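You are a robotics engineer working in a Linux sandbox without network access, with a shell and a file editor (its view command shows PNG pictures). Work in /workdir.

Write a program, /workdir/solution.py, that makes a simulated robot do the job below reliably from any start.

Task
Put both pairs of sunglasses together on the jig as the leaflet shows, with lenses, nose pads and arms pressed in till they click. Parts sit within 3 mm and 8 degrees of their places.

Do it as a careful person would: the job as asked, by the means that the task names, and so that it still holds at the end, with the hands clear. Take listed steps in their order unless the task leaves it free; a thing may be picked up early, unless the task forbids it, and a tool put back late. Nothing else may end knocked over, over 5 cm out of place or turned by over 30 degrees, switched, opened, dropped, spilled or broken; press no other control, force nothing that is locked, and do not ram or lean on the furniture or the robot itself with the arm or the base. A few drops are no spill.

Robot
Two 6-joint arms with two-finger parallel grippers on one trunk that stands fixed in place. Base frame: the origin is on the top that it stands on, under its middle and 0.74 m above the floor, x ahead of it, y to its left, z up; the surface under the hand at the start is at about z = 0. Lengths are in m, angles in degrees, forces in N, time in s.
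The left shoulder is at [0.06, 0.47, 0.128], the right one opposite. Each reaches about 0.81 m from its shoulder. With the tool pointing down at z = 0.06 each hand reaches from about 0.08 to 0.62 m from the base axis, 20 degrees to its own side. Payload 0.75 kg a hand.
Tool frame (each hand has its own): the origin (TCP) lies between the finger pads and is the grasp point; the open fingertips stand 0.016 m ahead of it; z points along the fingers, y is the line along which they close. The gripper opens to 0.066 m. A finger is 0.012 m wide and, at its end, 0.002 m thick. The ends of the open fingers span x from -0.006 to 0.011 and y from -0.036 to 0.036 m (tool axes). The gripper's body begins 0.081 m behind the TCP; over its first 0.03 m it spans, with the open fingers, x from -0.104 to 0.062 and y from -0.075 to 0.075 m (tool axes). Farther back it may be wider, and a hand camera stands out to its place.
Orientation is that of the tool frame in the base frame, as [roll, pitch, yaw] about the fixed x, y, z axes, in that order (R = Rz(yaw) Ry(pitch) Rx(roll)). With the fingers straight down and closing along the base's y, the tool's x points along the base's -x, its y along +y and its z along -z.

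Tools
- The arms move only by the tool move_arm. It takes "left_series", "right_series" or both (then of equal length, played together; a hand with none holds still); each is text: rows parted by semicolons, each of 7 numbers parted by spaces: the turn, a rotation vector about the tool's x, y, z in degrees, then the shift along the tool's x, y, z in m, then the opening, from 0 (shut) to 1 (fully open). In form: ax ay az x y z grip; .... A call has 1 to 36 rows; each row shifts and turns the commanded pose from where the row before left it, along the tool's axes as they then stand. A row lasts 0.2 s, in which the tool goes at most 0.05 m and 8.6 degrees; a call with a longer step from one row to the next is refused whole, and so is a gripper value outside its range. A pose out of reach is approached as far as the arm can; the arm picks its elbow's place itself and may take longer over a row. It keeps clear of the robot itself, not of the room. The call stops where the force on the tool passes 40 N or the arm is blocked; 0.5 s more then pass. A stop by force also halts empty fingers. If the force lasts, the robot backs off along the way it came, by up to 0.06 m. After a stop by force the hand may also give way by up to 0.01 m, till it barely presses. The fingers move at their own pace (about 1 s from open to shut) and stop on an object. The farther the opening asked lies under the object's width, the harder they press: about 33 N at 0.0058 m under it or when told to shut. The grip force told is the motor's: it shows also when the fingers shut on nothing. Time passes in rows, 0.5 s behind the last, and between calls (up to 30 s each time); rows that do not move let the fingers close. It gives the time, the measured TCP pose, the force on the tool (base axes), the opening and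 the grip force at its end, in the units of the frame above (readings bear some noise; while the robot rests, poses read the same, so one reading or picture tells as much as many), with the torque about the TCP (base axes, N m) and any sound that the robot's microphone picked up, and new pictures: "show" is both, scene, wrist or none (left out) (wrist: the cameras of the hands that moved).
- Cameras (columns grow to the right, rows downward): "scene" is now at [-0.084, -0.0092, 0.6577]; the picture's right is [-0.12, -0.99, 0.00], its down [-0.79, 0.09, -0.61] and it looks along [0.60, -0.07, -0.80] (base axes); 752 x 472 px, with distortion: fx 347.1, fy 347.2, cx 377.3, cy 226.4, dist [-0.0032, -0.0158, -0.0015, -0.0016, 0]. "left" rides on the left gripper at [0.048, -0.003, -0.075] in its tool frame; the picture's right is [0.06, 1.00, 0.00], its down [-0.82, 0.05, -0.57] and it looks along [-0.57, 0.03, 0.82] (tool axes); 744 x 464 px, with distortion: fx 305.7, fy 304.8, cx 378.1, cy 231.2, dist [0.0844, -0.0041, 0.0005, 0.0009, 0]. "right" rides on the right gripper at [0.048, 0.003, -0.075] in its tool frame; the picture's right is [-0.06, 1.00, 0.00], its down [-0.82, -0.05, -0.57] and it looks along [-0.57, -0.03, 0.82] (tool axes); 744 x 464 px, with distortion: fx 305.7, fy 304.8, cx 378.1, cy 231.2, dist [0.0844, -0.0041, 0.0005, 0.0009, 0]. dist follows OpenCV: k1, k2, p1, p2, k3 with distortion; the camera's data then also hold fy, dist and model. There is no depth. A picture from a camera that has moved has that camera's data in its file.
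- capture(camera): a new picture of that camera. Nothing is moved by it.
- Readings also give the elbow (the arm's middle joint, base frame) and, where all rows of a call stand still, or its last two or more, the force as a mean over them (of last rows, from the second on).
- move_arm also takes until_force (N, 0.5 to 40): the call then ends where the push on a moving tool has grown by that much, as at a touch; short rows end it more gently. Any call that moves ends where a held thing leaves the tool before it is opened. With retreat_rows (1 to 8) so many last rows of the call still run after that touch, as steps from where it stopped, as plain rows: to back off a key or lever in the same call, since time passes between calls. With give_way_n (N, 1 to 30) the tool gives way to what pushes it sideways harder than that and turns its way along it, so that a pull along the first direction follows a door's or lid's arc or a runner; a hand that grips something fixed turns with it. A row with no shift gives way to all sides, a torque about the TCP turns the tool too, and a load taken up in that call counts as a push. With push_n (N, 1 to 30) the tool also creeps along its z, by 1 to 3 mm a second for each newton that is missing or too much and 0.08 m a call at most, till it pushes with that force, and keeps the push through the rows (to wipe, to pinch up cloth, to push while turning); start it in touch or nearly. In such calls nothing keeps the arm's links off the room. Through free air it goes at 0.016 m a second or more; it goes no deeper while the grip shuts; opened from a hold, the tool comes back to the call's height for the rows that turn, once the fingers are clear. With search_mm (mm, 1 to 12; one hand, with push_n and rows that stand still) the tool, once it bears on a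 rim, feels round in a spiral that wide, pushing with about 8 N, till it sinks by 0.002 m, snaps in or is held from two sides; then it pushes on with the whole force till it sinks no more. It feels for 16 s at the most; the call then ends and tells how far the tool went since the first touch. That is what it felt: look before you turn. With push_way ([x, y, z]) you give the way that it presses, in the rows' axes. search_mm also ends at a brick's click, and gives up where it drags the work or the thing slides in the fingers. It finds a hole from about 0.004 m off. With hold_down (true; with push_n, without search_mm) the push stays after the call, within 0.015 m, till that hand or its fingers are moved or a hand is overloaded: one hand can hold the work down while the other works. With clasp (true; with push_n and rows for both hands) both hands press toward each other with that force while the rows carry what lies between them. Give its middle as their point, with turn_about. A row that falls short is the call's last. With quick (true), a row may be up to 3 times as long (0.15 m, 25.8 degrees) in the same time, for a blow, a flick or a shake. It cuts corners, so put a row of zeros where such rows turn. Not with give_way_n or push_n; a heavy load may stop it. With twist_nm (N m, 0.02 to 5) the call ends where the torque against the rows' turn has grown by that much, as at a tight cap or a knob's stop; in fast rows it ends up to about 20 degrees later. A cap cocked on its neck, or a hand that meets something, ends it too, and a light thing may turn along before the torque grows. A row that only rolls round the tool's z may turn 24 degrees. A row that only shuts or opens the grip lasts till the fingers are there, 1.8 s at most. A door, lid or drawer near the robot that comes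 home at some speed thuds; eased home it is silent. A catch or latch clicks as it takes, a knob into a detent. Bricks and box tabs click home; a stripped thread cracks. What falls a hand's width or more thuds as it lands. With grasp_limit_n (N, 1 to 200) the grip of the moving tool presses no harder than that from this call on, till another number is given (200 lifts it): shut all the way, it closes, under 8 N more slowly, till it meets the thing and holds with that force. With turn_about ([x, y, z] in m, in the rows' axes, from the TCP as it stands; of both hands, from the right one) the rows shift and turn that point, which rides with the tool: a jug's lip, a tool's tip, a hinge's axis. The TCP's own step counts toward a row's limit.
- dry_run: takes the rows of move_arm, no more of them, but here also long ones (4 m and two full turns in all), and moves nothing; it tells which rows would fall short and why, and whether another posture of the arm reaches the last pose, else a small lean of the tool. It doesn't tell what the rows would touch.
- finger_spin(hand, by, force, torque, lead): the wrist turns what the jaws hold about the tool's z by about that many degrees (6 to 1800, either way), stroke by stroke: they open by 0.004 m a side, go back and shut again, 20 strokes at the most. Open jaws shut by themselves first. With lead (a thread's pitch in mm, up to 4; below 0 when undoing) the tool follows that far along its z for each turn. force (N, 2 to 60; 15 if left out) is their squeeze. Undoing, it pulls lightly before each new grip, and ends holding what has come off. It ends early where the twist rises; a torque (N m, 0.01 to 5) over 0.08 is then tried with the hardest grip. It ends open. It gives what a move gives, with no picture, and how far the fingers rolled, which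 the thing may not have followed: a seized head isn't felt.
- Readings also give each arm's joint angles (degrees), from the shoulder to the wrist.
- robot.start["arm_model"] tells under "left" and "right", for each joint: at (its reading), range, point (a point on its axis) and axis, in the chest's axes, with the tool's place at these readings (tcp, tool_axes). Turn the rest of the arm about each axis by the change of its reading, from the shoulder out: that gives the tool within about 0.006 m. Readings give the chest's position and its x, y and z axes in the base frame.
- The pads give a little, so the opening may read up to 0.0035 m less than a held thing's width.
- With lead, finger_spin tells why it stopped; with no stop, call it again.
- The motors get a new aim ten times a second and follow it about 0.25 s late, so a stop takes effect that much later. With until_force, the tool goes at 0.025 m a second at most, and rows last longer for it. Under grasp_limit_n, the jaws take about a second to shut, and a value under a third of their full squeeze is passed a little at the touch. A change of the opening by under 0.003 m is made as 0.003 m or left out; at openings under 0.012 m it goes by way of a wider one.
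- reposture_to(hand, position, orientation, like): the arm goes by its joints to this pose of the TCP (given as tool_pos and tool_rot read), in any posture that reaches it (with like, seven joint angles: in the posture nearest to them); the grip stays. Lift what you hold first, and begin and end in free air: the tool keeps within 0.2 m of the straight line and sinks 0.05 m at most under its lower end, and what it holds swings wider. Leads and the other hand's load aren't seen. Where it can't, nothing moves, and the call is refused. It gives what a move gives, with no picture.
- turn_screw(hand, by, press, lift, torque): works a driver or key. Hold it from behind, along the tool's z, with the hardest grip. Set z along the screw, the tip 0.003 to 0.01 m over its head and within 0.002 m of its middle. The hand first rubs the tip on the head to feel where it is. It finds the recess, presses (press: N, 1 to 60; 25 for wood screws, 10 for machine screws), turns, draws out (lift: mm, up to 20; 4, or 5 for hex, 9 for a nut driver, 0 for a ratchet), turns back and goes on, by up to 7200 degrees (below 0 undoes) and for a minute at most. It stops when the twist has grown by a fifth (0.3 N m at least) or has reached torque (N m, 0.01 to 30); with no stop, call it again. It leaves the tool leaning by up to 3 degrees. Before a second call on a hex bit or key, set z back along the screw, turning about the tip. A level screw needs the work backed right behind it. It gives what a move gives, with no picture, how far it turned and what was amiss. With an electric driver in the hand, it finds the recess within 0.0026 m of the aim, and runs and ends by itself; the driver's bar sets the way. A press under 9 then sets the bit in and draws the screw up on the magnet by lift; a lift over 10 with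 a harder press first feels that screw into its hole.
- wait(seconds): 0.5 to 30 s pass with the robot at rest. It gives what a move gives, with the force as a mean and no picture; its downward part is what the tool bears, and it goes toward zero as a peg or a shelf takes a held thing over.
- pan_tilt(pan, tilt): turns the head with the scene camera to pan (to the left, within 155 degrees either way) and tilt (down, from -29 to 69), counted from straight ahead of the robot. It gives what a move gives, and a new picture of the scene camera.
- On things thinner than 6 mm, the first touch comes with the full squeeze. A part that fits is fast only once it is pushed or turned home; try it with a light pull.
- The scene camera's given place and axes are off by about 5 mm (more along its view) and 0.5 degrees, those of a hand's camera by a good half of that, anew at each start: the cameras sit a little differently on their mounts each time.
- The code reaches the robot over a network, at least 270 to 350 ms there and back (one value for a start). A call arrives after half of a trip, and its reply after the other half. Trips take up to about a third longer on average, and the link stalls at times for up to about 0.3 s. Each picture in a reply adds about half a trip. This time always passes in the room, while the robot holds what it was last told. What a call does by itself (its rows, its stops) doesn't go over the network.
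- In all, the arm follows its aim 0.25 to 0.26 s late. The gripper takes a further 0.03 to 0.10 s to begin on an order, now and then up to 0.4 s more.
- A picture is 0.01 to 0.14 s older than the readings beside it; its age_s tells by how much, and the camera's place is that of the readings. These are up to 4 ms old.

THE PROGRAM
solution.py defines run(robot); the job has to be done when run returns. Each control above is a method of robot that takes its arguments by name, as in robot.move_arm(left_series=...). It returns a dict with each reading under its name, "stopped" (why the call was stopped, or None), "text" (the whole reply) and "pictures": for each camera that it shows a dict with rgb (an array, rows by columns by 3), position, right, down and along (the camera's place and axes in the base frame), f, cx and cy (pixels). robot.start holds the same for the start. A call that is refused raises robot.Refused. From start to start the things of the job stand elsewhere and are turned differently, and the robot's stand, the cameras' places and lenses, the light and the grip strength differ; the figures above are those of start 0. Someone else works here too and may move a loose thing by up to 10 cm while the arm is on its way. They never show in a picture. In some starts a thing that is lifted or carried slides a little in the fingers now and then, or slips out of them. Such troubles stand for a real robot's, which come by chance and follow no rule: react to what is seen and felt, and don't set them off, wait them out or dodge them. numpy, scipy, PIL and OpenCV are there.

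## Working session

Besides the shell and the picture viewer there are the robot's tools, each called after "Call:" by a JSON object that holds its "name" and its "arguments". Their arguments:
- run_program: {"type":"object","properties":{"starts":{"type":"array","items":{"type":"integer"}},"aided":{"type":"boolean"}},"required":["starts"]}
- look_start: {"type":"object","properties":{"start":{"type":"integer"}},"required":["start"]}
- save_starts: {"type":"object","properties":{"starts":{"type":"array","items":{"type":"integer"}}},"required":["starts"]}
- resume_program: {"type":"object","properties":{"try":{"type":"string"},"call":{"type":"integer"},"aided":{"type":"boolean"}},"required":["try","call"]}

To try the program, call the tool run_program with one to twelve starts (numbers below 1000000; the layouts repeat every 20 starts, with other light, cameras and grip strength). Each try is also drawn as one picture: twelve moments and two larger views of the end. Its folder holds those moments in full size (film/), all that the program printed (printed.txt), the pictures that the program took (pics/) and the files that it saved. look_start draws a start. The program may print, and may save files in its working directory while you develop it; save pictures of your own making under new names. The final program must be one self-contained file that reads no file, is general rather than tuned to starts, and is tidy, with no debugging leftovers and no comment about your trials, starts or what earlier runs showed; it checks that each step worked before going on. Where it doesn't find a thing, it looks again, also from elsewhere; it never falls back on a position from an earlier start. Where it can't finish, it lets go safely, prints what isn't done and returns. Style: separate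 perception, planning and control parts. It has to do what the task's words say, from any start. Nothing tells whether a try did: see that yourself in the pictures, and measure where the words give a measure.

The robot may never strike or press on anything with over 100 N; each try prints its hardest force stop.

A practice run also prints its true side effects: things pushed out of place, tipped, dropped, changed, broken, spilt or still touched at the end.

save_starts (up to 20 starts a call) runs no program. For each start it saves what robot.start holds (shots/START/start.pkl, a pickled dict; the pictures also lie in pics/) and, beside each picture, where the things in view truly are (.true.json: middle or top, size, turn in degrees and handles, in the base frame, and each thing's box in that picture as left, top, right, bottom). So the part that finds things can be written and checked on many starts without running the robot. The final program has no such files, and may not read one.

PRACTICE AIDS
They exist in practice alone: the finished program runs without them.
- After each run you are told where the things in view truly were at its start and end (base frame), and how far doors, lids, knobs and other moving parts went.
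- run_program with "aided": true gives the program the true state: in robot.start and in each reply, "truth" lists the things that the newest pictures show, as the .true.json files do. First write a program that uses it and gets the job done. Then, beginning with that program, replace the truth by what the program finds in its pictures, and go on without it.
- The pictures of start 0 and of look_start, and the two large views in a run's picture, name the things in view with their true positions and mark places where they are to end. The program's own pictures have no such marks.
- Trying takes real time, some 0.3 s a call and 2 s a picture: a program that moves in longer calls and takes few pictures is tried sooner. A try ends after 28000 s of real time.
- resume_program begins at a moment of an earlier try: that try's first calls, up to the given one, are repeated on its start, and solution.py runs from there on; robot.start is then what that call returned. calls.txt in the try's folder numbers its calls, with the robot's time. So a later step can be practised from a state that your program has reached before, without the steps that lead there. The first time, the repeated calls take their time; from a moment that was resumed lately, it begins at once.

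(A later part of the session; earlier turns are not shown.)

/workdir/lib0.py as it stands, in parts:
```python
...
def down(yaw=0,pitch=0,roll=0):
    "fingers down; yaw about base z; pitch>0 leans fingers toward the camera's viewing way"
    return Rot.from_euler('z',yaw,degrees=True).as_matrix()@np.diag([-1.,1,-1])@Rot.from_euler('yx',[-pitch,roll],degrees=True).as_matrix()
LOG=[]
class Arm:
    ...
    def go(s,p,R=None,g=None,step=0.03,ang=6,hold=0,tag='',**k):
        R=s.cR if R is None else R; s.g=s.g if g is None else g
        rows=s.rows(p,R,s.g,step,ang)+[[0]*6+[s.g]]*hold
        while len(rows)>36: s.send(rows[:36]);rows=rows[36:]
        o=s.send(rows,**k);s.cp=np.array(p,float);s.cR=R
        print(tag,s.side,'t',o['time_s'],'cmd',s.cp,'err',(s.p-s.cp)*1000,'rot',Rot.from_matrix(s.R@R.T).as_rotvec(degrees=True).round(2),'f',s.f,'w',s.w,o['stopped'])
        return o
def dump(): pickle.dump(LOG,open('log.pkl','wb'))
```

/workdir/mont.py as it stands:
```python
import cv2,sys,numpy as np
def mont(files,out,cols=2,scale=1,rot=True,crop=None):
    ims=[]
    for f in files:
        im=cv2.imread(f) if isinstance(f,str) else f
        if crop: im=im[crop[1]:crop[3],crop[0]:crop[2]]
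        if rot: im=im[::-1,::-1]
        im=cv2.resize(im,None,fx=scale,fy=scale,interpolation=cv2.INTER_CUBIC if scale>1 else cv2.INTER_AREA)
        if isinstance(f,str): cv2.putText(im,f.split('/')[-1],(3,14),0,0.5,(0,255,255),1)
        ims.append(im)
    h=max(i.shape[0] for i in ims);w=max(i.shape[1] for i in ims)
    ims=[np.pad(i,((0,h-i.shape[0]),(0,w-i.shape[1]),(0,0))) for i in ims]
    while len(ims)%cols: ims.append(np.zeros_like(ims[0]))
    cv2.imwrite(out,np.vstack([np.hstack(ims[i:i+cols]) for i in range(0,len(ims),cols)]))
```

View /workdir/pics/a.png

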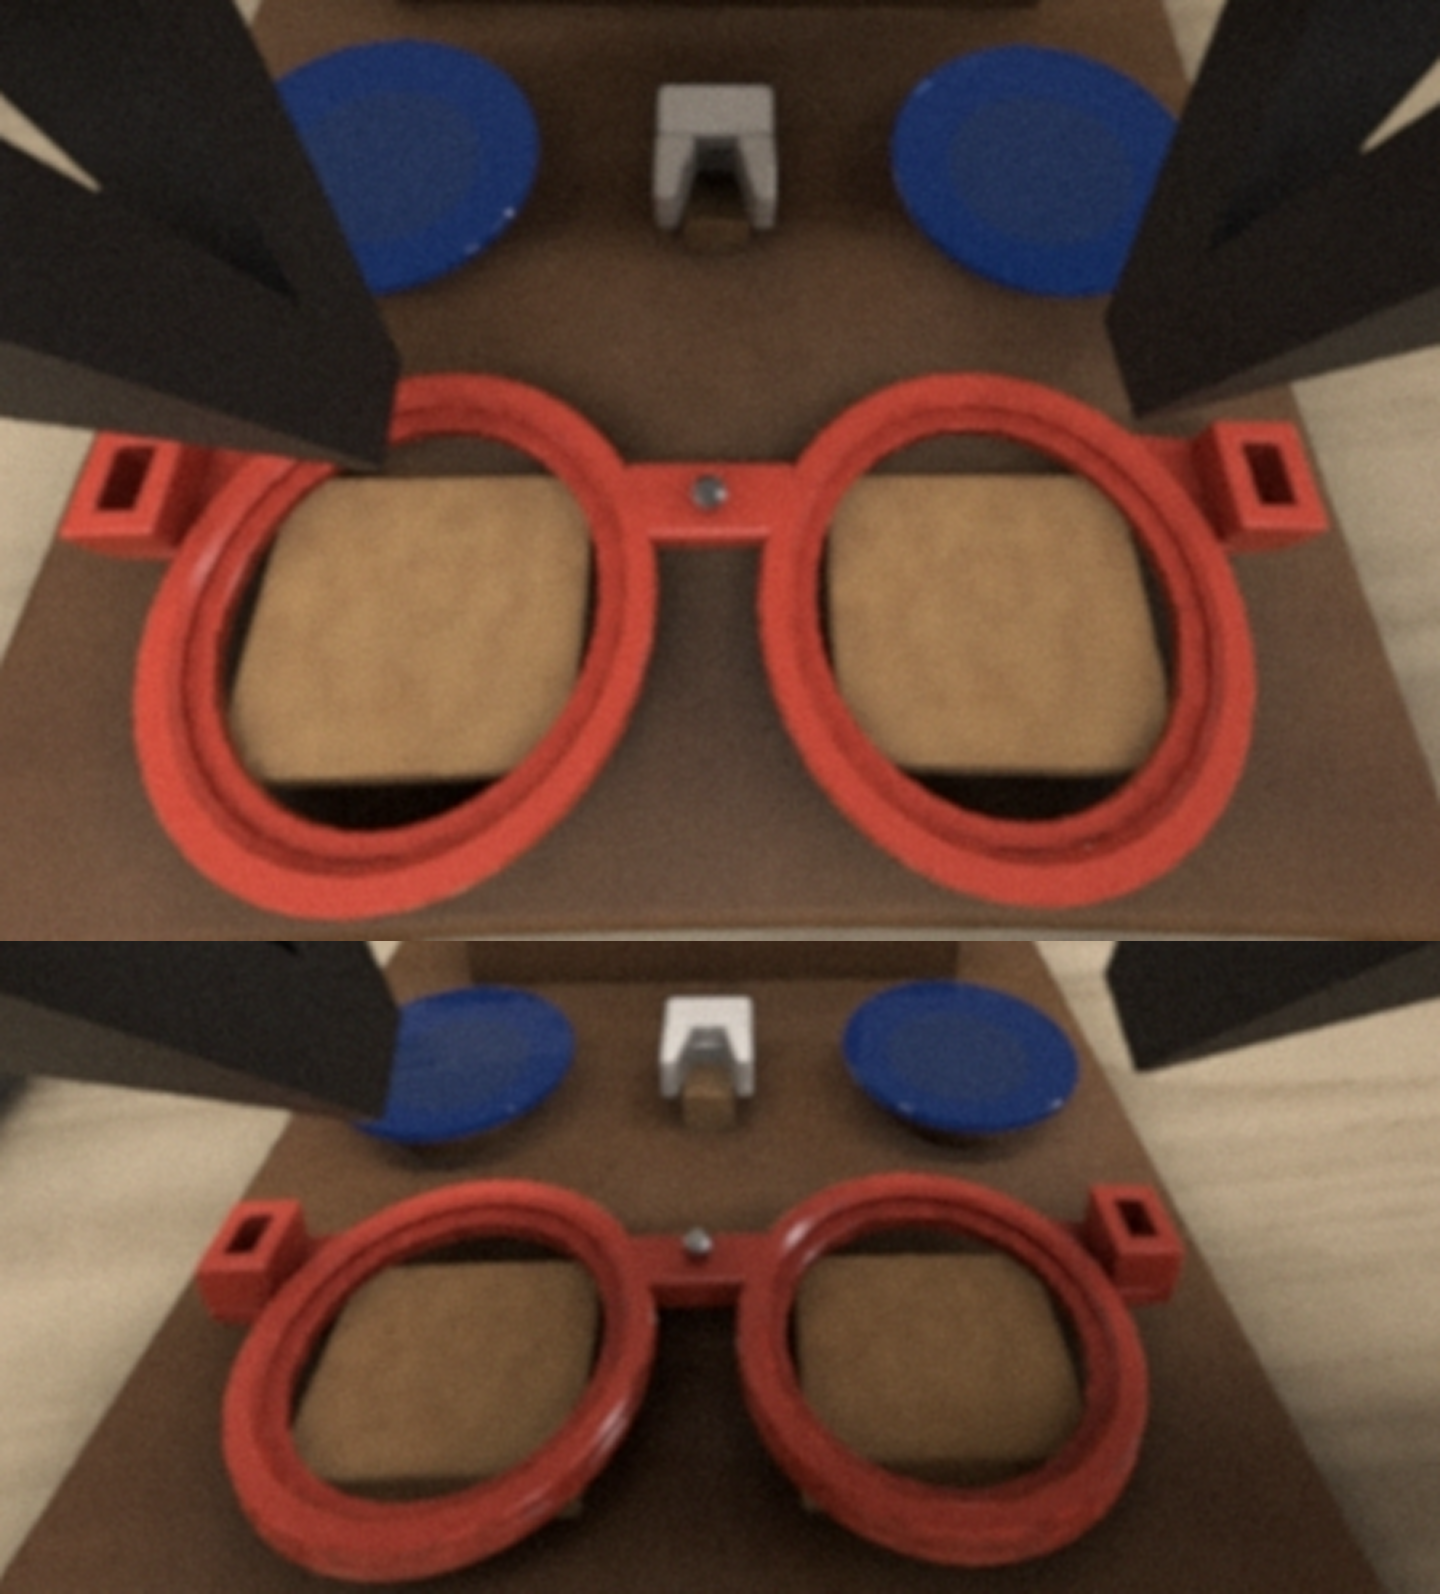

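```bash
cd /workdir; python3 -c "
import pickle
L=pickle.load(open('runs/003_start0/log.pkl','rb'))
print(L[0]['text'])
print([k for k in L[0]])
print(L[0]['truth'][:2])
for o in L: print(o['right_joint angles'],o['right_tool_pos'],o['right_tool_rot'], [l for l in o['text'].split('\n') if not l.startswith(('left_','right_','chest','head','time'))])
"; cat runs/003_start0/pics/015_right.json
```

```text
time_s: 2.7
left_tool_pos: [0.3283, 0.3182, 0.264]
left_tool_rot: [179.6, -0.6, 179.9]
left_contact_force: [1.5, -1.5, 1.7]
left_moment: [0.13, 0.1, 0.0]
left_width: 0.066
left_grip_force: 0.1
left_joint angles: [29.6, -8.9, 0.0, 93.2, -0.1, 96.5, 29.4]
left_elbow: [0.071, 0.4642, 0.4341]
right_tool_pos: [0.4123, 0.0266, 0.2908]
right_tool_rot: [-179.9, 51.7, -179.9]
right_contact_force: [0.4, 0.6, -0.6]
right_moment: [-0.05, 0.11, -0.06]
right_width: 0.066
right_grip_force: 0.0
right_joint angles: [68.5, 50.6, 0.0, 11.1, -47.0, 92.4, 55.0]
right_elbow: [0.1591, -0.2189, 0.2718]
right hand out of reach, approached as far as the arm can: row 10 (row 10: the arm is stretched; short by 0.01 m and 3.0 degrees)
right joints allow a turn about the tool's z of: [120.0, -230.0]
chest position: [0.0, 0.0, 0.1281]
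chest axes: [[1.0, 0.0, 0.0], [0.0, 1.0, 0.0], [0.0, 0.0, 1.0]]
head pan, tilt: [-6.9, 52.7]
['stopped', 'text', 'time_s', 'left_tool_pos', 'left_tool_rot', 'left_contact_force', 'left_moment', 'left_width', 'left_grip_force', 'left_joint angles', 'left_elbow', 'right_tool_pos', 'right_tool_rot', 'right_contact_force', 'right_moment', 'right_width', 'right_grip_force', 'right_joint angles', 'right_elbow', 'right hand out of reach, approached as far as the arm can', "right joints allow a turn about the tool's z of", 'chest position', 'chest axes', 'head pan, tilt', 'truth', 'pictures']
[{'name': 'tortoiseshell sunglasses front', 'centre': [0.232, 0.282, 0.026], 'size': [0.141, 0.055, 0.011], 'yaw': -88.0, 'tilt': 0, 'foot_top_z': [0.02, 0.031]}, {'name': 'coral sunglasses front', 'centre': [0.239, -0.307, 0.026], 'size': [0.141, 0.055, 0.011], 'yaw': -98.0, 'tilt': 0, 'foot_top_z': [0.02, 0.031]}]
[68.5, 50.6, 0.0, 11.1, -47.0, 92.4, 55.0] [0.4123, 0.0266, 0.2908] [-179.9, 51.7, -179.9] ['right hand out of reach, approached as far as the arm can: row 10 (row 10: the arm is stretched; short by 0.01 m and 3.0 degrees)', "right joints allow a turn about the tool's z of: [120.0, -230.0]"]
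[63.1, 15.3, 0.0, 72.3, -47.5, 71.3, 70.1] [0.4132, -0.0821, 0.2888] [-179.0, 51.3, -179.3] ["right joints allow a turn about the tool's z of: [100.0, -240.0]"]
[54.6, -3.5, 0.0, 96.5, -47.0, 61.1, 68.8] [0.4138, -0.1931, 0.2915] [179.9, 51.6, 179.7] ["right joints allow a turn about the tool's z of: [100.0, -240.0]"]
[55.2, -1.4, 0.0, 112.3, -57.5, 50.0, 87.5] [0.4073, -0.1962, 0.2001] [178.4, 52.2, 178.4] ["right joints allow a turn about the tool's z of: [80.0, -260.0]"]
[63.7, 16.0, 0.0, 89.9, -54.8, 59.6, 87.0] [0.4073, -0.0858, 0.1945] [179.6, 51.9, 179.6] ["right joints allow a turn about the tool's z of: [80.0, -260.0]"]
[69.0, 37.6, 0.0, 54.4, -50.5, 72.4, 78.3] [0.4077, 0.0244, 0.1966] [179.8, 52.0, 179.7] ["right joints allow a turn about the tool's z of: [90.0, -250.0]"]
[71.3, 38.3, 0.0, 67.3, -54.9, 65.6, 92.0] [0.3849, 0.0245, 0.1225] [179.0, 52.0, 178.9] ["right joints allow a turn about the tool's z of: [80.0, -260.0]"]
[66.6, 21.0, 0.0, 99.5, -62.0, 54.8, 102.6] [0.3838, -0.085, 0.1108] [-179.0, 51.6, -179.5] ["right joints allow a turn about the tool's z of: [70.0, -270.0]"]
[59.0, 5.4, 0.0, 122.5, -70.1, 45.8, 108.7] [0.3833, -0.1929, 0.1128] [-179.8, 51.7, 179.9] ["right joints allow a turn about the tool's z of: [60.0, -280.0]"]
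[55.3, 21.7, 0.0, 65.3, 2.4, 94.2, 55.0] [0.3162, -0.0859, 0.2006] [179.6, -2.7, -179.6] ["right joints allow a turn about the tool's z of: [120.0, -230.0]"]
[50.6, 31.4, 0.0, 72.4, 2.6, 77.3, 49.7] [0.3676, -0.0823, 0.0819] [179.2, -2.6, -179.7] ["right joints allow a turn about the tool's z of: [120.0, -220.0]"]
[50.1, 30.7, 0.0, 52.4, 2.6, 99.1, 49.9] [0.37, -0.0848, 0.1918] [-179.9, -3.4, -179.5] ["right joints allow a turn about the tool's z of: [120.0, -220.0]"]
[39.3, -21.3, 0.0, 116.4, 2.5, 86.6, 47.0] [0.2399, -0.3118, 0.203] [179.6, -3.0, 172.1] ["right joints allow a turn about the tool's z of: [120.0, -220.0]"]
[39.7, -19.5, 0.0, 129.7, 2.5, 71.1, 46.9] [0.2342, -0.3145, 0.1276] [179.4, -2.6, 171.9] ["right joints allow a turn about the tool's z of: [120.0, -220.0]"]
[38.0, -11.7, 0.0, 133.4, 2.7, 59.7, 44.4] [0.2506, -0.3109, 0.0768] [179.4, -2.5, 172.2] ["right joints allow a turn about the tool's z of: [130.0, -220.0]"]
[72.6, -27.8, 0.0, 145.5, -30.9, 61.2, 95.6] [0.2037, -0.3117, 0.1042] [179.7, 27.2, 171.8] ["right joints allow a turn about the tool's z of: [80.0, -270.0]"]
[72.7, -27.8, 0.0, 145.5, -30.9, 61.2, 95.6] [0.2036, -0.312, 0.104] [179.8, 27.2, 171.9] ["left joints allow a turn about the tool's z of: [220.0, -120.0]"]
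[72.7, -27.8, 0.0, 145.6, -30.9, 61.2, 95.6] [0.2037, -0.3121, 0.104] [179.8, 27.2, 171.9] ["left joints allow a turn about the tool's z of: [220.0, -120.0]"]
[72.7, -27.9, 0.0, 145.6, -30.9, 61.2, 95.6] [0.2036, -0.3124, 0.1039] [179.9, 27.2, 171.9] ["left joints allow a turn about the tool's z of: [220.0, -130.0]"]
[72.7, -27.9, 0.0, 145.7, -30.9, 61.3, 95.6] [0.2034, -0.313, 0.1036] [179.9, 27.2, 171.9] ["left joints allow a turn about the tool's z of: [270.0, -70.0]"]
{"position": [0.323, -0.081, 0.1594], "right": [0.0544, 0.9984, 0.0117], "down": [0.8421, -0.0521, 0.5368], "along": [0.5365, -0.0193, -0.8436], "f": 305.7, "cx": 378.1, "cy": 231.2, "fy": 304.8, "dist": [0.0844, -0.0041, 0.0005, 0.0009, 0], "model": "radial", "age_s": 0.029}
```

```bash
cd /workdir; cat > body.py <<'E'
def run(robot):
    L=Arm(robot,'left');R=Arm(robot,'right')
    W=dict(show='wrist',hold=2)
    R.go([0.30,-0.06,0.20],down(0,0),hold=1)
    L.go([0.33,0.16,0.36],down(-90,40),**W)
    R.go([0.30,-0.06,0.20],down(0,0),g=0.1,hold=5)
    R.go([0.30,-0.06,0.20],down(90,0),show='both',hold=2)
    LOG.append(robot.capture(camera='left'))
    R.go([0.30,-0.06,0.20],down(-90,0),show='both',g=0.0,hold=2)
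    LOG.append(robot.capture(camera='left'))
    R.go([0.30,-0.06,0.20],down(-90,0),show='wrist',g=1.0,hold=5)
    LOG.append(robot.capture(camera='left'))
    L.go([0.30,0.30,0.30],down(0,0))
    # jig views
    R.go([0.30,-0.085,0.2],down(0,0),**W)
    R.go([0.33,-0.085,0.07],down(0,0),**W)
    R.go([0.36,-0.085,0.07],down(0,0),**W)
    R.go([0.33,-0.085,0.07],down(0,30),**W)
    R.go([0.33,-0.085,0.07],down(0,50),**W)
    R.go([0.33,-0.085,0.12],down(0,0))
    R.go([0.35,-0.13,0.07],down(90,0),**W)
    R.go([0.35,-0.15,0.07],down(90,30),**W)
    R.go([0.33,-0.02,0.10],down(60,10),**W)
    R.go([0.30,-0.2,0.25],down(60,0))
    # board views
    R.go([0.28,-0.42,0.25],down(82,30))
    R.go([0.27,-0.42,0.16],down(82,30),**W)
    R.go([0.26,-0.43,0.09],down(82,45),**W)
    R.go([0.33,-0.44,0.16],down(82,45),**W)
    R.go([0.28,-0.42,0.25],down(82,10))
    R.go([0.30,-0.33,0.19],down(82,0),**W)
    R.go([0.36,-0.32,0.19],down(140,0),**W)
    R.go([0.30,-0.31,0.19],down(30,0),**W)
    R.go([0.33,-0.32,0.19],down(-8,0),**W)
    R.go([0.29,-0.315,0.15],down(-8,15),**W)
    R.go([0.29,-0.315,0.08],down(-8,25),**W)
    R.go([0.29,-0.315,0.06],down(-8,45),**W)
    dump()
E
cat lib0.py body.py > solution.py
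```

```text
(no output)
```

Call:
{"name": "run_program", "arguments": {"starts": [0], "aided": true}}

```text
start 0: the program ran to its end; ended at 88 s after 32 calls; force stops 0; side effects: none; picture: runs/004_start0/film.png
truly, at the start (base frame, m): tortoiseshell sunglasses front middle [0.232, 0.282, 0.026], turned -88.0 degrees; coral sunglasses front middle [0.239, -0.307, 0.026], turned -98.0 degrees; green lens middle [0.293, 0.334, 0.023], turned -88.0 degrees; green lens middle [0.297, 0.234, 0.023], turned -88.0 degrees; orange nose pad middle [0.294, 0.284, 0.025], turned -88.0 degrees; tortoiseshell sunglasses arm middle [0.338, 0.32, 0.08], turned -88.0 degrees; tortoiseshell sunglasses arm middle [0.34, 0.25, 0.08], turned -88.0 degrees; blue lens middle [0.308, -0.266, 0.023], turned -98.0 degrees; blue lens middle [0.294, -0.365, 0.023], turned -98.0 degrees; white nose pad middle [0.301, -0.316, 0.025], turned -98.0 degrees; coral sunglasses arm middle [0.35, -0.288, 0.08], turned -98.0 degrees; coral sunglasses arm middle [0.34, -0.357, 0.08], turned -98.0 degrees; sunglasses jig middle [0.35, 0.0, 0.018], turned -90.0 degrees; tortoiseshell parts board middle [0.287, 0.284, 0.022], turned -88.0 degrees; leaflet middle [0.556, -0.084, 0.133], turned -85.0 degrees; coral parts board middle [0.293, -0.315, 0.022], turned -98.0 degrees
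truly, at the end (base frame, m): tortoiseshell sunglasses front middle [0.232, 0.282, 0.026], turned -88.0 degrees; coral sunglasses front middle [0.239, -0.307, 0.026], turned -98.0 degrees; green lens middle [0.293, 0.334, 0.023], turned -88.0 degrees; green lens middle [0.297, 0.234, 0.023], turned -88.0 degrees; orange nose pad middle [0.294, 0.284, 0.025], turned -88.0 degrees; tortoiseshell sunglasses arm middle [0.338, 0.32, 0.08], turned -88.0 degrees; tortoiseshell sunglasses arm middle [0.34, 0.25, 0.08], turned -88.0 degrees; blue lens middle [0.308, -0.266, 0.023], turned -98.0 degrees; blue lens middle [0.294, -0.365, 0.023], turned -98.0 degrees; white nose pad middle [0.301, -0.316, 0.025], turned -98.0 degrees; coral sunglasses arm middle [0.35, -0.288, 0.08], turned -98.0 degrees; coral sunglasses arm middle [0.34, -0.357, 0.08], turned -98.0 degrees; coral parts board middle [0.293, -0.315, 0.022], turned -98.0 degrees; tortoiseshell parts board middle [0.287, 0.284, 0.022], turned -88.0 degrees; sunglasses jig middle [0.35, 0.0, 0.018], turned -90.0 degrees; leaflet middle [0.556, -0.084, 0.133], turned -85.0 degrees
t 34.3 cmd [ 0.3   -0.085  0.2  ] err [-0.1  0.3 -5.6] rot [-0.6  0.5  0.1] f [ 2.   3.2 -1.2] w 0.0655 None
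 right t 36.7 cmd [ 0.33  -0.085  0.07 ] err [0.6 1.7 8.3] rot [ 0.6 -0.2  0.1] f [0.8 1.3 3. ] w 0.0655 None
 right t 38.3 cmd [ 0.36  -0.085  0.07 ] err [-0.4 -2.7  2.7] rot [ 0.1  0.2 -0.1] f [-5.5 -6.8 -0.7] w 0.0655 None
 right t 40.7 cmd [ 0.33  -0.085  0.07 ] err [ 0.2  0.5 -6.3] rot [-0.44  0.6  -0.05] f [ 3.8  7.4 -1.6] w 0.0655 None
 right t 42.9 cmd [ 0.33  -0.085  0.07 ] err [1.6 1.6 5.8] rot [ 1.09 -0.11  0.2 ] f [0.8 1.3 2.3] w 0.0655 None
 right t 45.6 cmd [ 0.33  -0.085  0.12 ] err [-1.  -1.6  2.1] rot [ 0.3 -0.3 -0.1] f [-4.2 -7.5 -1.4] w 0.0655 None
 right t 49.9 cmd [ 0.35 -0.13  0.07] err [-1.2  0.2 -5.3] rot [-0.3  0.8 -0. ] f [ 2.9  2.5 -2.6] w 0.0655 None
 right t 52.3 cmd [ 0.35 -0.15  0.07] err [-1.1  2.4 -3.5] rot [0.   0.69 0.3 ] f [ 6.2  4.2 -1.9] w 0.0655 None
 right t 54.9 cmd [ 0.33 -0.02  0.1 ] err [-0.8 -0.7  2.2] rot [0.18 0.12 0.23] f [-4.9 -7.9 -0.6] w 0.0655 None
 right t 57.5 cmd [ 0.3  -0.2   0.25] err [ 0.7  2.5 -2.1] rot [0.51 0.28 0.1 ] f [4.5 5.5 1.6] w 0.0655 None
 right t 59.9 cmd [ 0.28 -0.42  0.25] err [ 0.  -2.  -0.8] rot [ 0.63 -0.52 -0.25] f [1.5 0.1 1.8] w 0.0655 None
 right t 61.9 cmd [ 0.27 -0.42  0.16] err [ 1.2 -1.   0.5] rot [ 0.84 -0.47 -0.2 ] f [ 1.6 -1.   2.4] w 0.0655 None
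 right t 63.9 cmd [ 0.26 -0.43  0.09] err [1.1 1.  2.5] rot [ 0.73 -0.59  0.3 ] f [ 0.5 -1.4  3.1] w 0.0655 None
 right t 66.1 cmd [ 0.33 -0.44  0.16] err [-2.6 -0.2 -1.6] rot [ 1.09 -0.15 -0.1 ] f [-3.9  2.  -1.5] w 0.0655 None
 right t 68.3 cmd [ 0.28 -0.42  0.25] err [-0.1 -1.3 -5.8] rot [1.34 0.9  0.  ] f [ 0.6  0.5 -3.8] w 0.0655 None
 right t 70.3 cmd [ 0.3  -0.33  0.19] err [-5.5 -2.6 -0.4] rot [0.56 0.43 0.  ] f [-3.8 -2.3 -1.4] w 0.0655 None
 right t 73.7 cmd [ 0.36 -0.32  0.19] err [-2.6 -0.5 -1.5] rot [ 0.76  0.28 -0.2 ] f [-5.4 -2.2 -3.5] w 0.0655 None
 right t 78.9 cmd [ 0.3  -0.31  0.19] err [ 1.2  0.7 -0.8] rot [0.78 0.45 0.3 ] f [3.9 3.3 0.8] w 0.0655 None
 right t 81.7 cmd [ 0.33 -0.32  0.19] err [-2.9 -1.3 -1.4] rot [0.46 0.44 0.6 ] f [-4.7 -2.1 -2.4] w 0.0655 None
 right t 83.7 cmd [ 0.29  -0.315  0.15 ] err [ 0.9 -0.2  1.2] rot [ 0.74  0.4  -0.22] f [4.1 3.5 1.6] w 0.0655 None
 right t 85.7 cmd [ 0.29  -0.315  0.08 ] err [1.3 1.  5.7] rot [ 1.14 -0.37 -0.15] f [ 1.3 -0.5  3.1] w 0.0655 None
 right t 87.9 cmd [ 0.29  -0.315  0.06 ] err [1.5 2.7 4.7] rot [ 1.1  -0.27 -0.17] f [1.3 1.2 2.1] w 0.0655 None
```

```bash
cd /workdir; ls runs/004_start0/pics/*.png | xargs -n1 basename | tr '\n' ' '; python3 -c "
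from mont import *
import glob
fs=sorted(glob.glob('runs/004_start0/pics/*.png'))
l=[f for f in fs if 'left' in f][1:]
mont(l[:4],'pics/a.png')
mont([f for f in fs if 'scene' in f][1:],'pics/b.png',rot=False)
"
```

```text
000_left.png 000_right.png 000_scene.png 002_left.png 005_right.png 005_scene.png 006_left.png 007_right.png 007_scene.png 008_left.png 009_right.png 010_left.png 013_right.png 014_right.png 016_right.png 017_right.png 018_right.png 021_right.png 023_right.png 024_right.png 028_right.png 029_right.png 031_right.png 033_right.png 035_right.png 036_right.png 038_right.png 039_right.png 040_right.png 042_right.png 
```

View /workdir/pics/a.png

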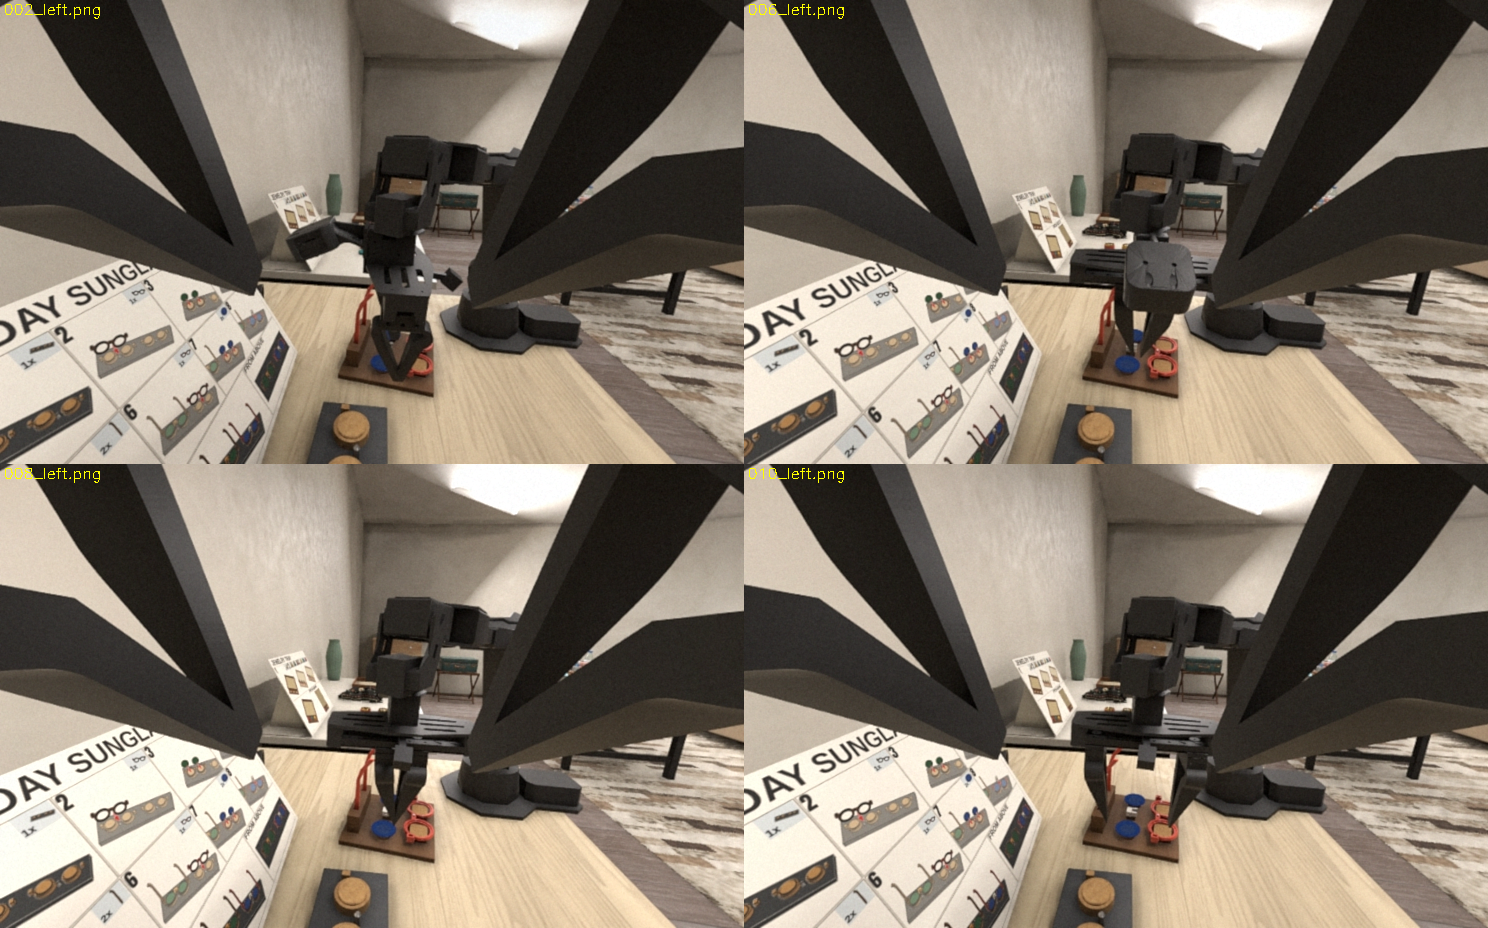

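View /workdir/pics/b.png

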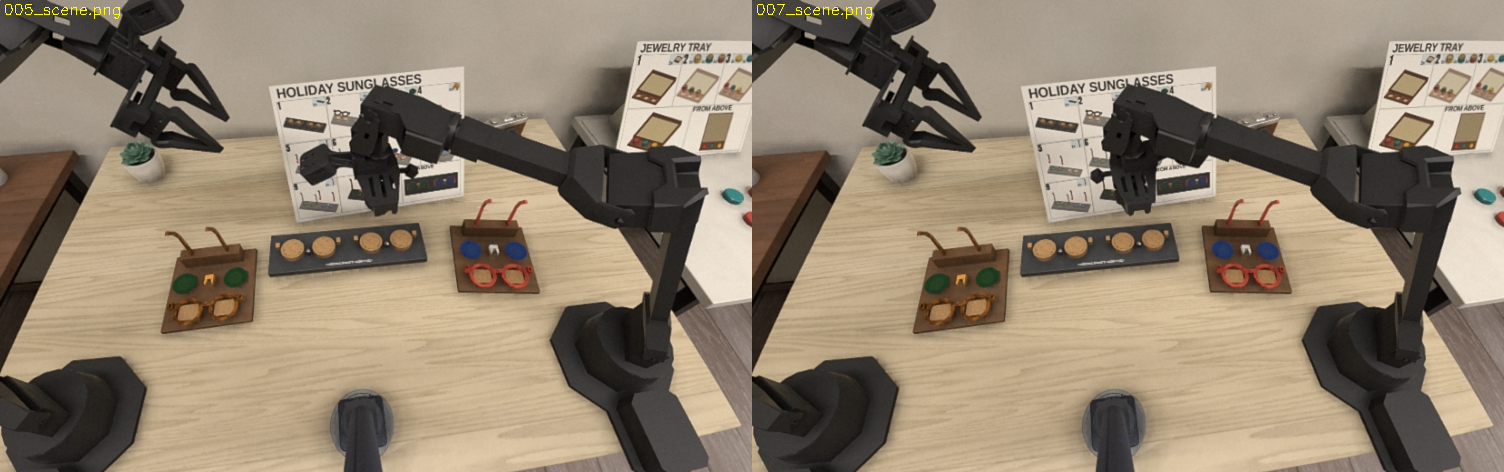

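```bash
cd /workdir; cat > geo.py <<'E'
import numpy as np,cv2,json,pickle
from scipy.spatial.transform import Rotation as Rot
np.set_printoptions(precision=4,suppress=True,linewidth=160)
def RPY(r): return Rot.from_euler('xyz',r,degrees=True).as_matrix()
class Cam:
    def __init__(s,d):
        s.K=np.array([[d['f'],0,d['cx']],[0,d['fy'],d['cy']],[0,0,1.]]);s.D=np.array(d['dist'],float)
        s.R=np.array([d['right'],d['down'],d['along']],float).T;u,_,v=np.linalg.svd(s.R);s.R=u@v
        s.p=np.array(d['position'],float);s.rgb=d.get('rgb')
    def pc(s,q):
        x=q[...,0]/q[...,2];y=q[...,1]/q[...,2];r=x*x+y*y;k1,k2,p1,p2,k3=s.D
        f=1+r*(k1+r*(k2+r*k3))
        return np.stack([s.K[0,0]*(x*f+2*p1*x*y+p2*(r+2*x*x))+s.K[0,2],s.K[1,1]*(y*f+p1*(r+2*y*y)+2*p2*x*y)+s.K[1,2]],-1)
    def proj(s,P): return s.pc((np.asarray(P,float)-s.p)@s.R)
    def ray(s,uv):
        u=cv2.undistortPoints(np.asarray(uv,float).reshape(-1,1,2),s.K,s.D).reshape(-1,2)
        return np.c_[u,np.ones(len(u))]@s.R.T
    def plane(s,uv,z):
        r=s.ray(uv);return s.p+r*((z-s.p[2])/r[:,2])[:,None]
    def ortho(s,o,ex,ey,xr,yr,res):
        xs=np.arange(xr[0],xr[1],res);ys=np.arange(yr[0],yr[1],res)
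        P=np.asarray(o)+xs[None,:,None]*np.asarray(ex)+ys[:,None,None]*np.asarray(ey)
        uv=s.proj(P).astype(np.float32)
        return cv2.remap(s.rgb,uv[...,0],uv[...,1],cv2.INTER_CUBIC)
def load(f):
    d=json.load(open(f[:-4]+'.json'));d['rgb']=cv2.imread(f)[...,::-1].copy();return Cam(d)
def grid(im,xr,yr,res,step=0.01):
    im=im.copy()
    for x in np.arange(np.ceil(xr[0]/step)*step,xr[1],step):
        u=int(round((x-xr[0])/res));im[:,u:u+1]=im[:,u:u+1]*0.7+np.array([0,255,255])*0.3;cv2.putText(im,'%d'%round(x*1000),(u+1,10),0,0.35,(255,255,0),1)
    for y in np.arange(np.ceil(yr[0]/step)*step,yr[1],step):
        v=int(round((y-yr[0])/res));im[v:v+1]=im[v:v+1]*0.7+np.array([0,255,255])*0.3;cv2.putText(im,'%d'%round(y*1000),(1,v-1),0,0.35,(255,255,0),1)
    return im
E
python3 - <<'E'
from geo import *
from mont import *
import glob
L=pickle.load(open('runs/004_start0/log.pkl','rb'))
ims=[]
for n,o,ax in [('002',L[1],0),('008',L[6],1),('010',L[8],1)]:
    c=load(f'runs/004_start0/pics/{n}_left.png')
    oo=[x for x in L if 'right_tool_pos' in x and x['time_s']<=o['time_s']][-1]
    p=np.array(oo['right_tool_pos']);R=RPY(oo['right_tool_rot'])
    xr=(-0.12,0.08) if ax==0 else (-0.1,0.1);yr=(-0.2,0.04)
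    im=c.ortho(p,R[:,ax],R[:,2],xr,yr,0.0004)
    im=(255*(im/255.)**0.55).astype(np.uint8)
    ims.append(grid(im,xr,yr,0.0004,0.02)[...,::-1])
mont(ims,'pics/a.png',cols=3,rot=False)
d='runs/004_start0/pics/'
mont([d+n+'_right.png' for n in ['014','016','017','018','021','023']],'pics/b.png')
mont([d+n+'_right.png' for n in ['028','029','031','033','035','038','040','042']],'pics/c.png')
E
```

```text
Traceback (most recent call last):
  File "<stdin>", line 8, in <module>
KeyError: 'time_s'
```

View /workdir/pics/a.png

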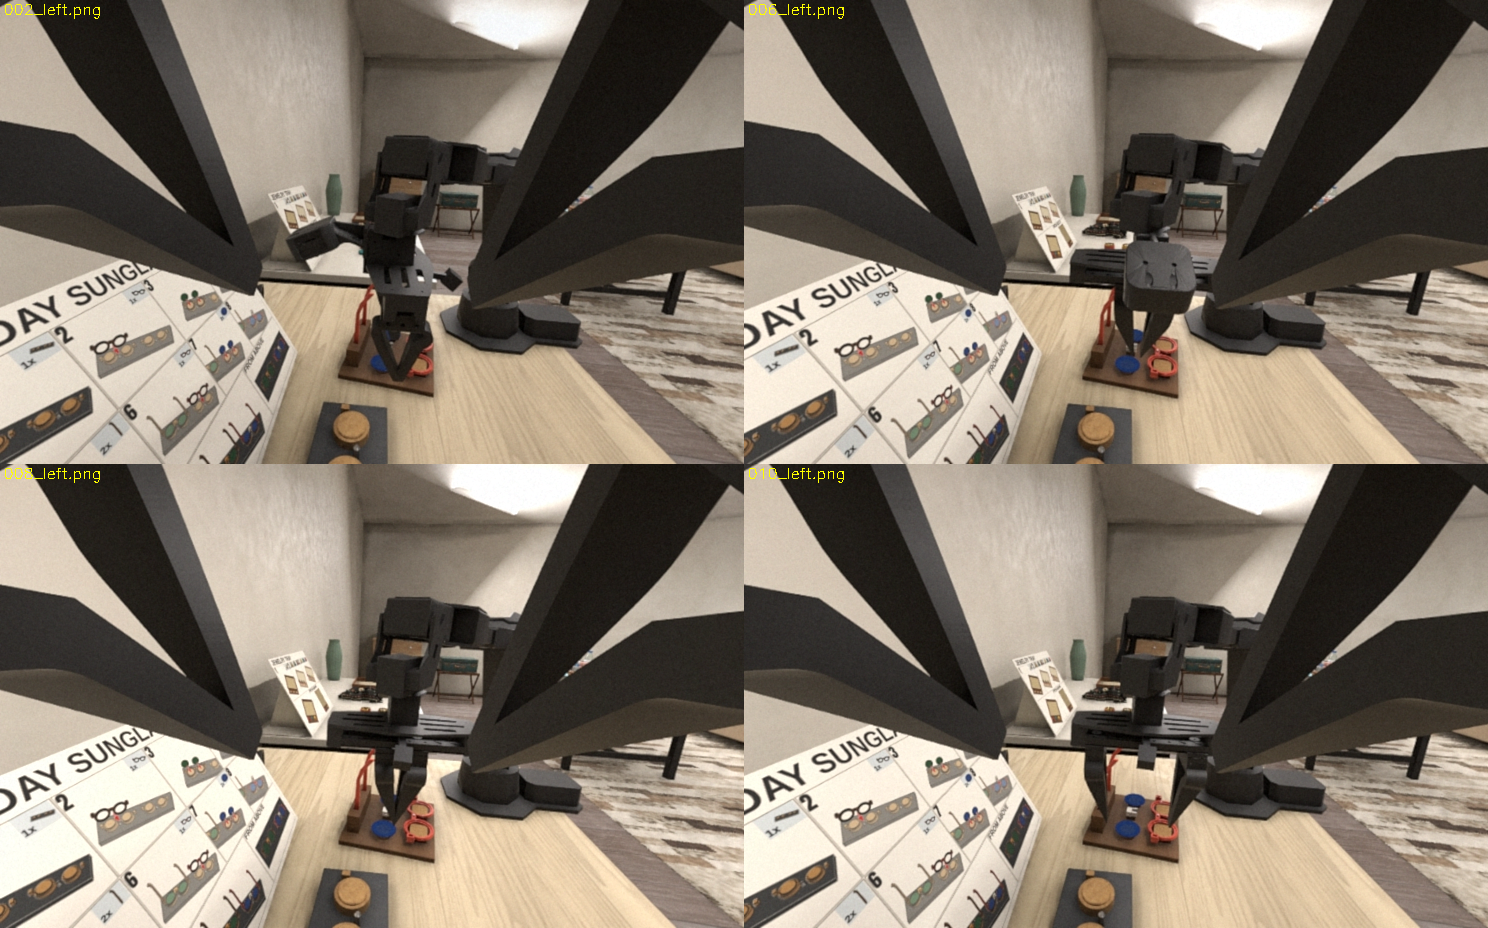

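View /workdir/pics/b.png

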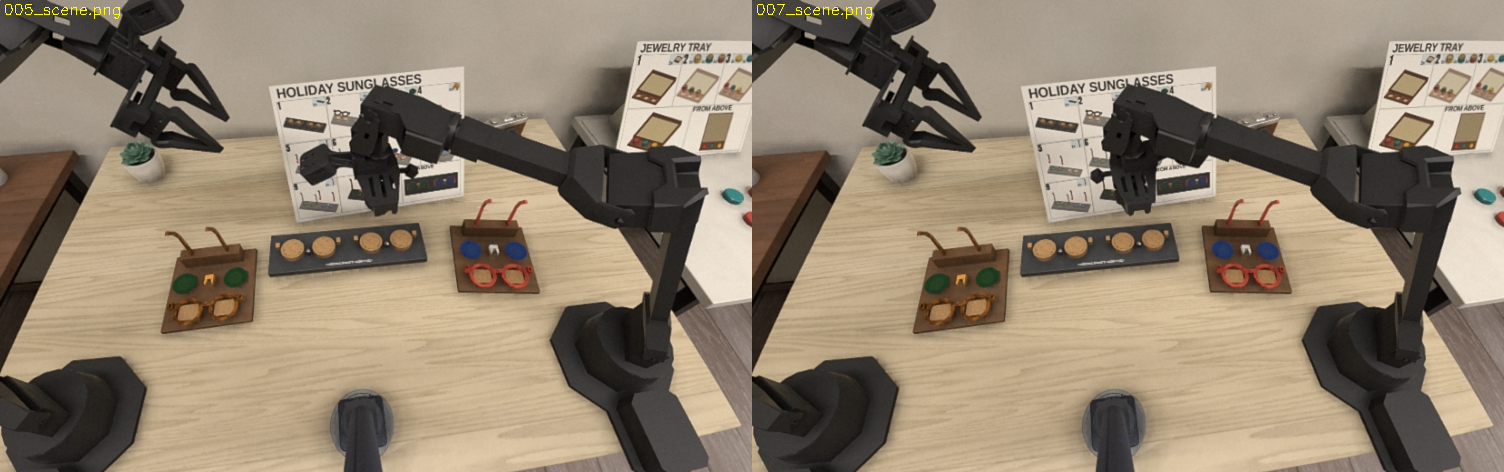

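View /workdir/pics/c.png

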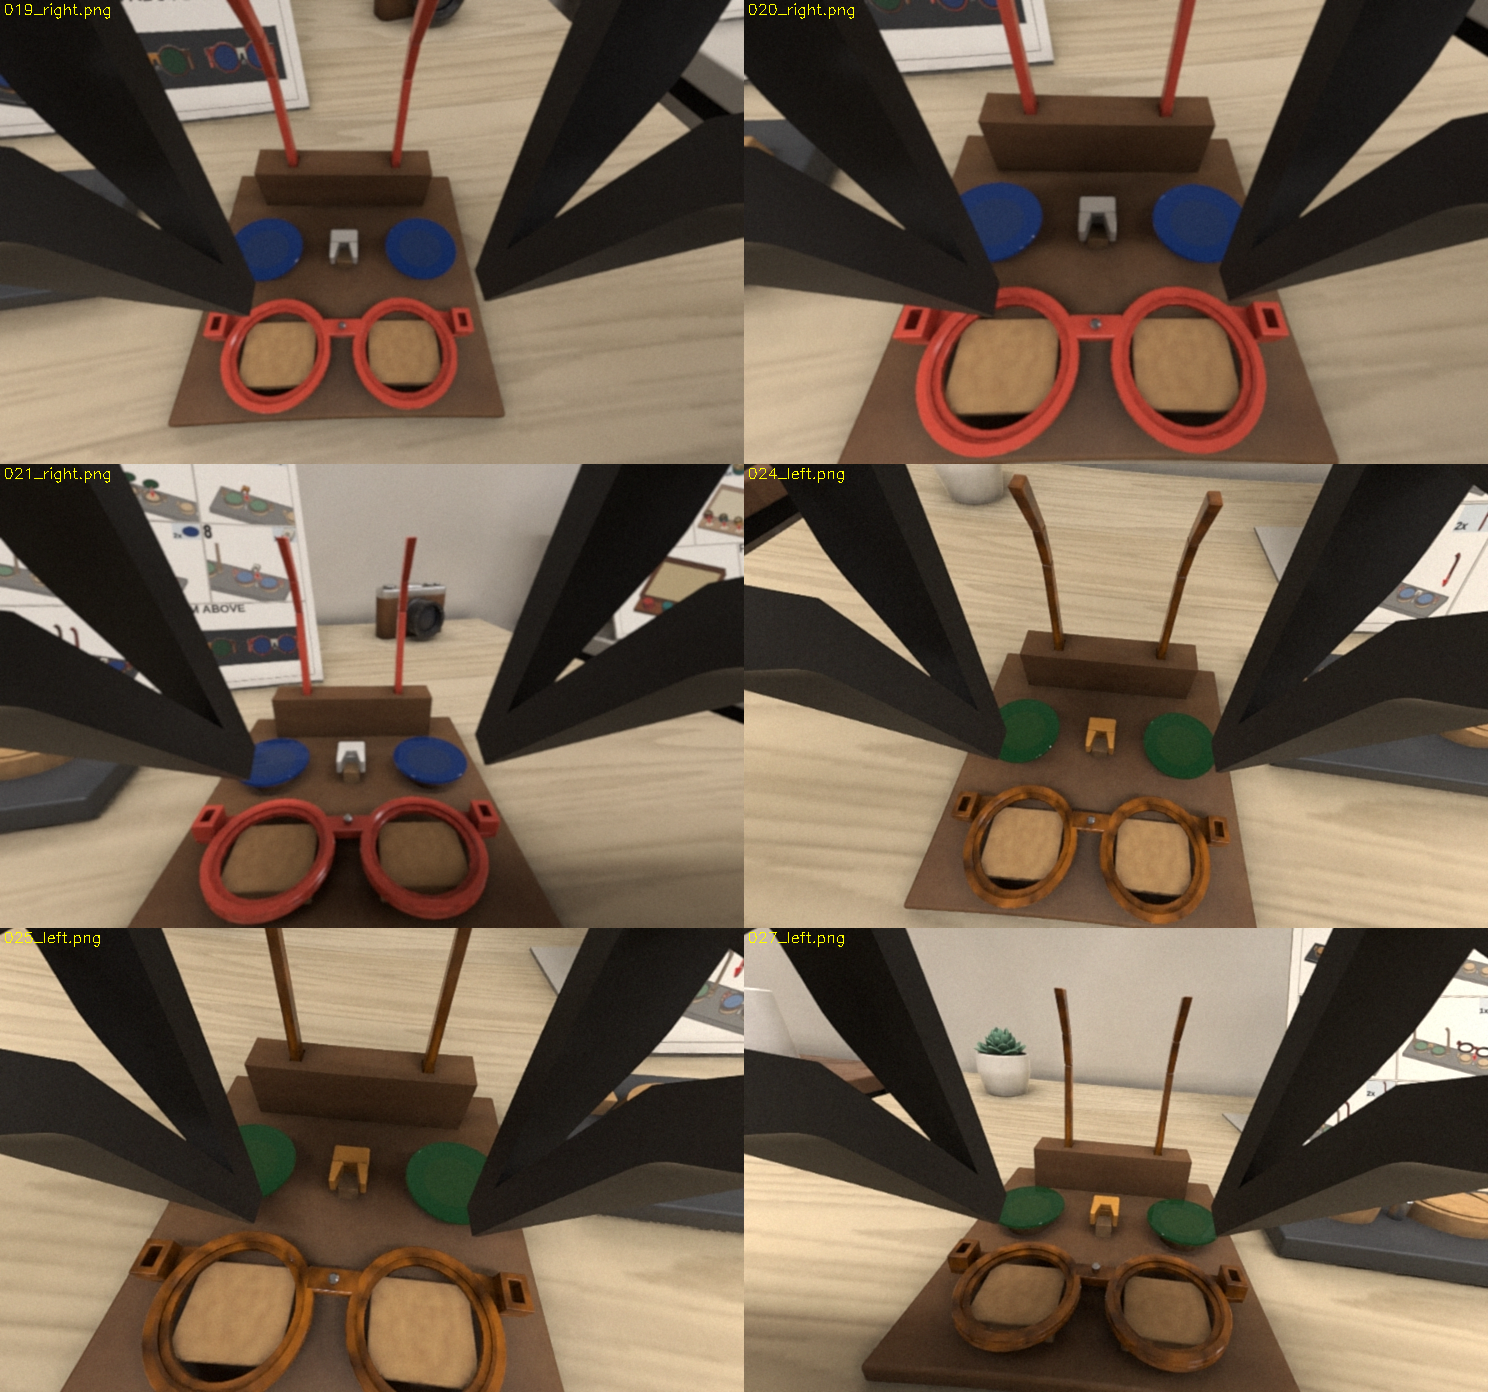

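```bash
cd /workdir; python3 - <<'E'
from geo import *
from mont import *
import glob
L=pickle.load(open('runs/004_start0/log.pkl','rb'))
print(L[4].keys(),L[4]['text'])
ims=[]
for n,oo,ax in [('002',L[1],0),('008',L[5],1),('010',L[7],1)]:
    c=load(f'runs/004_start0/pics/{n}_left.png')
    p=np.array(oo['right_tool_pos']);R=RPY(oo['right_tool_rot'])
    xr=(-0.12,0.08) if ax==0 else (-0.1,0.1);yr=(-0.2,0.04)
    im=c.ortho(p,R[:,ax],R[:,2],xr,yr,0.0004)
    im=(255*(im/255.)**0.55).astype(np.uint8)
    ims.append(grid(im,xr,yr,0.0004,0.02)[...,::-1])
mont(ims,'pics/a.png',cols=3,rot=False)
d='runs/004_start0/pics/'
mont([d+n+'_right.png' for n in ['016','017','018','023']],'pics/b.png')
mont([d+n+'_right.png' for n in ['028','029','031','033','035','042']],'pics/c.png')
E
```

```text
dict_keys(['stopped', 'text', 'taken', 'truth', 'pictures']) taken
```

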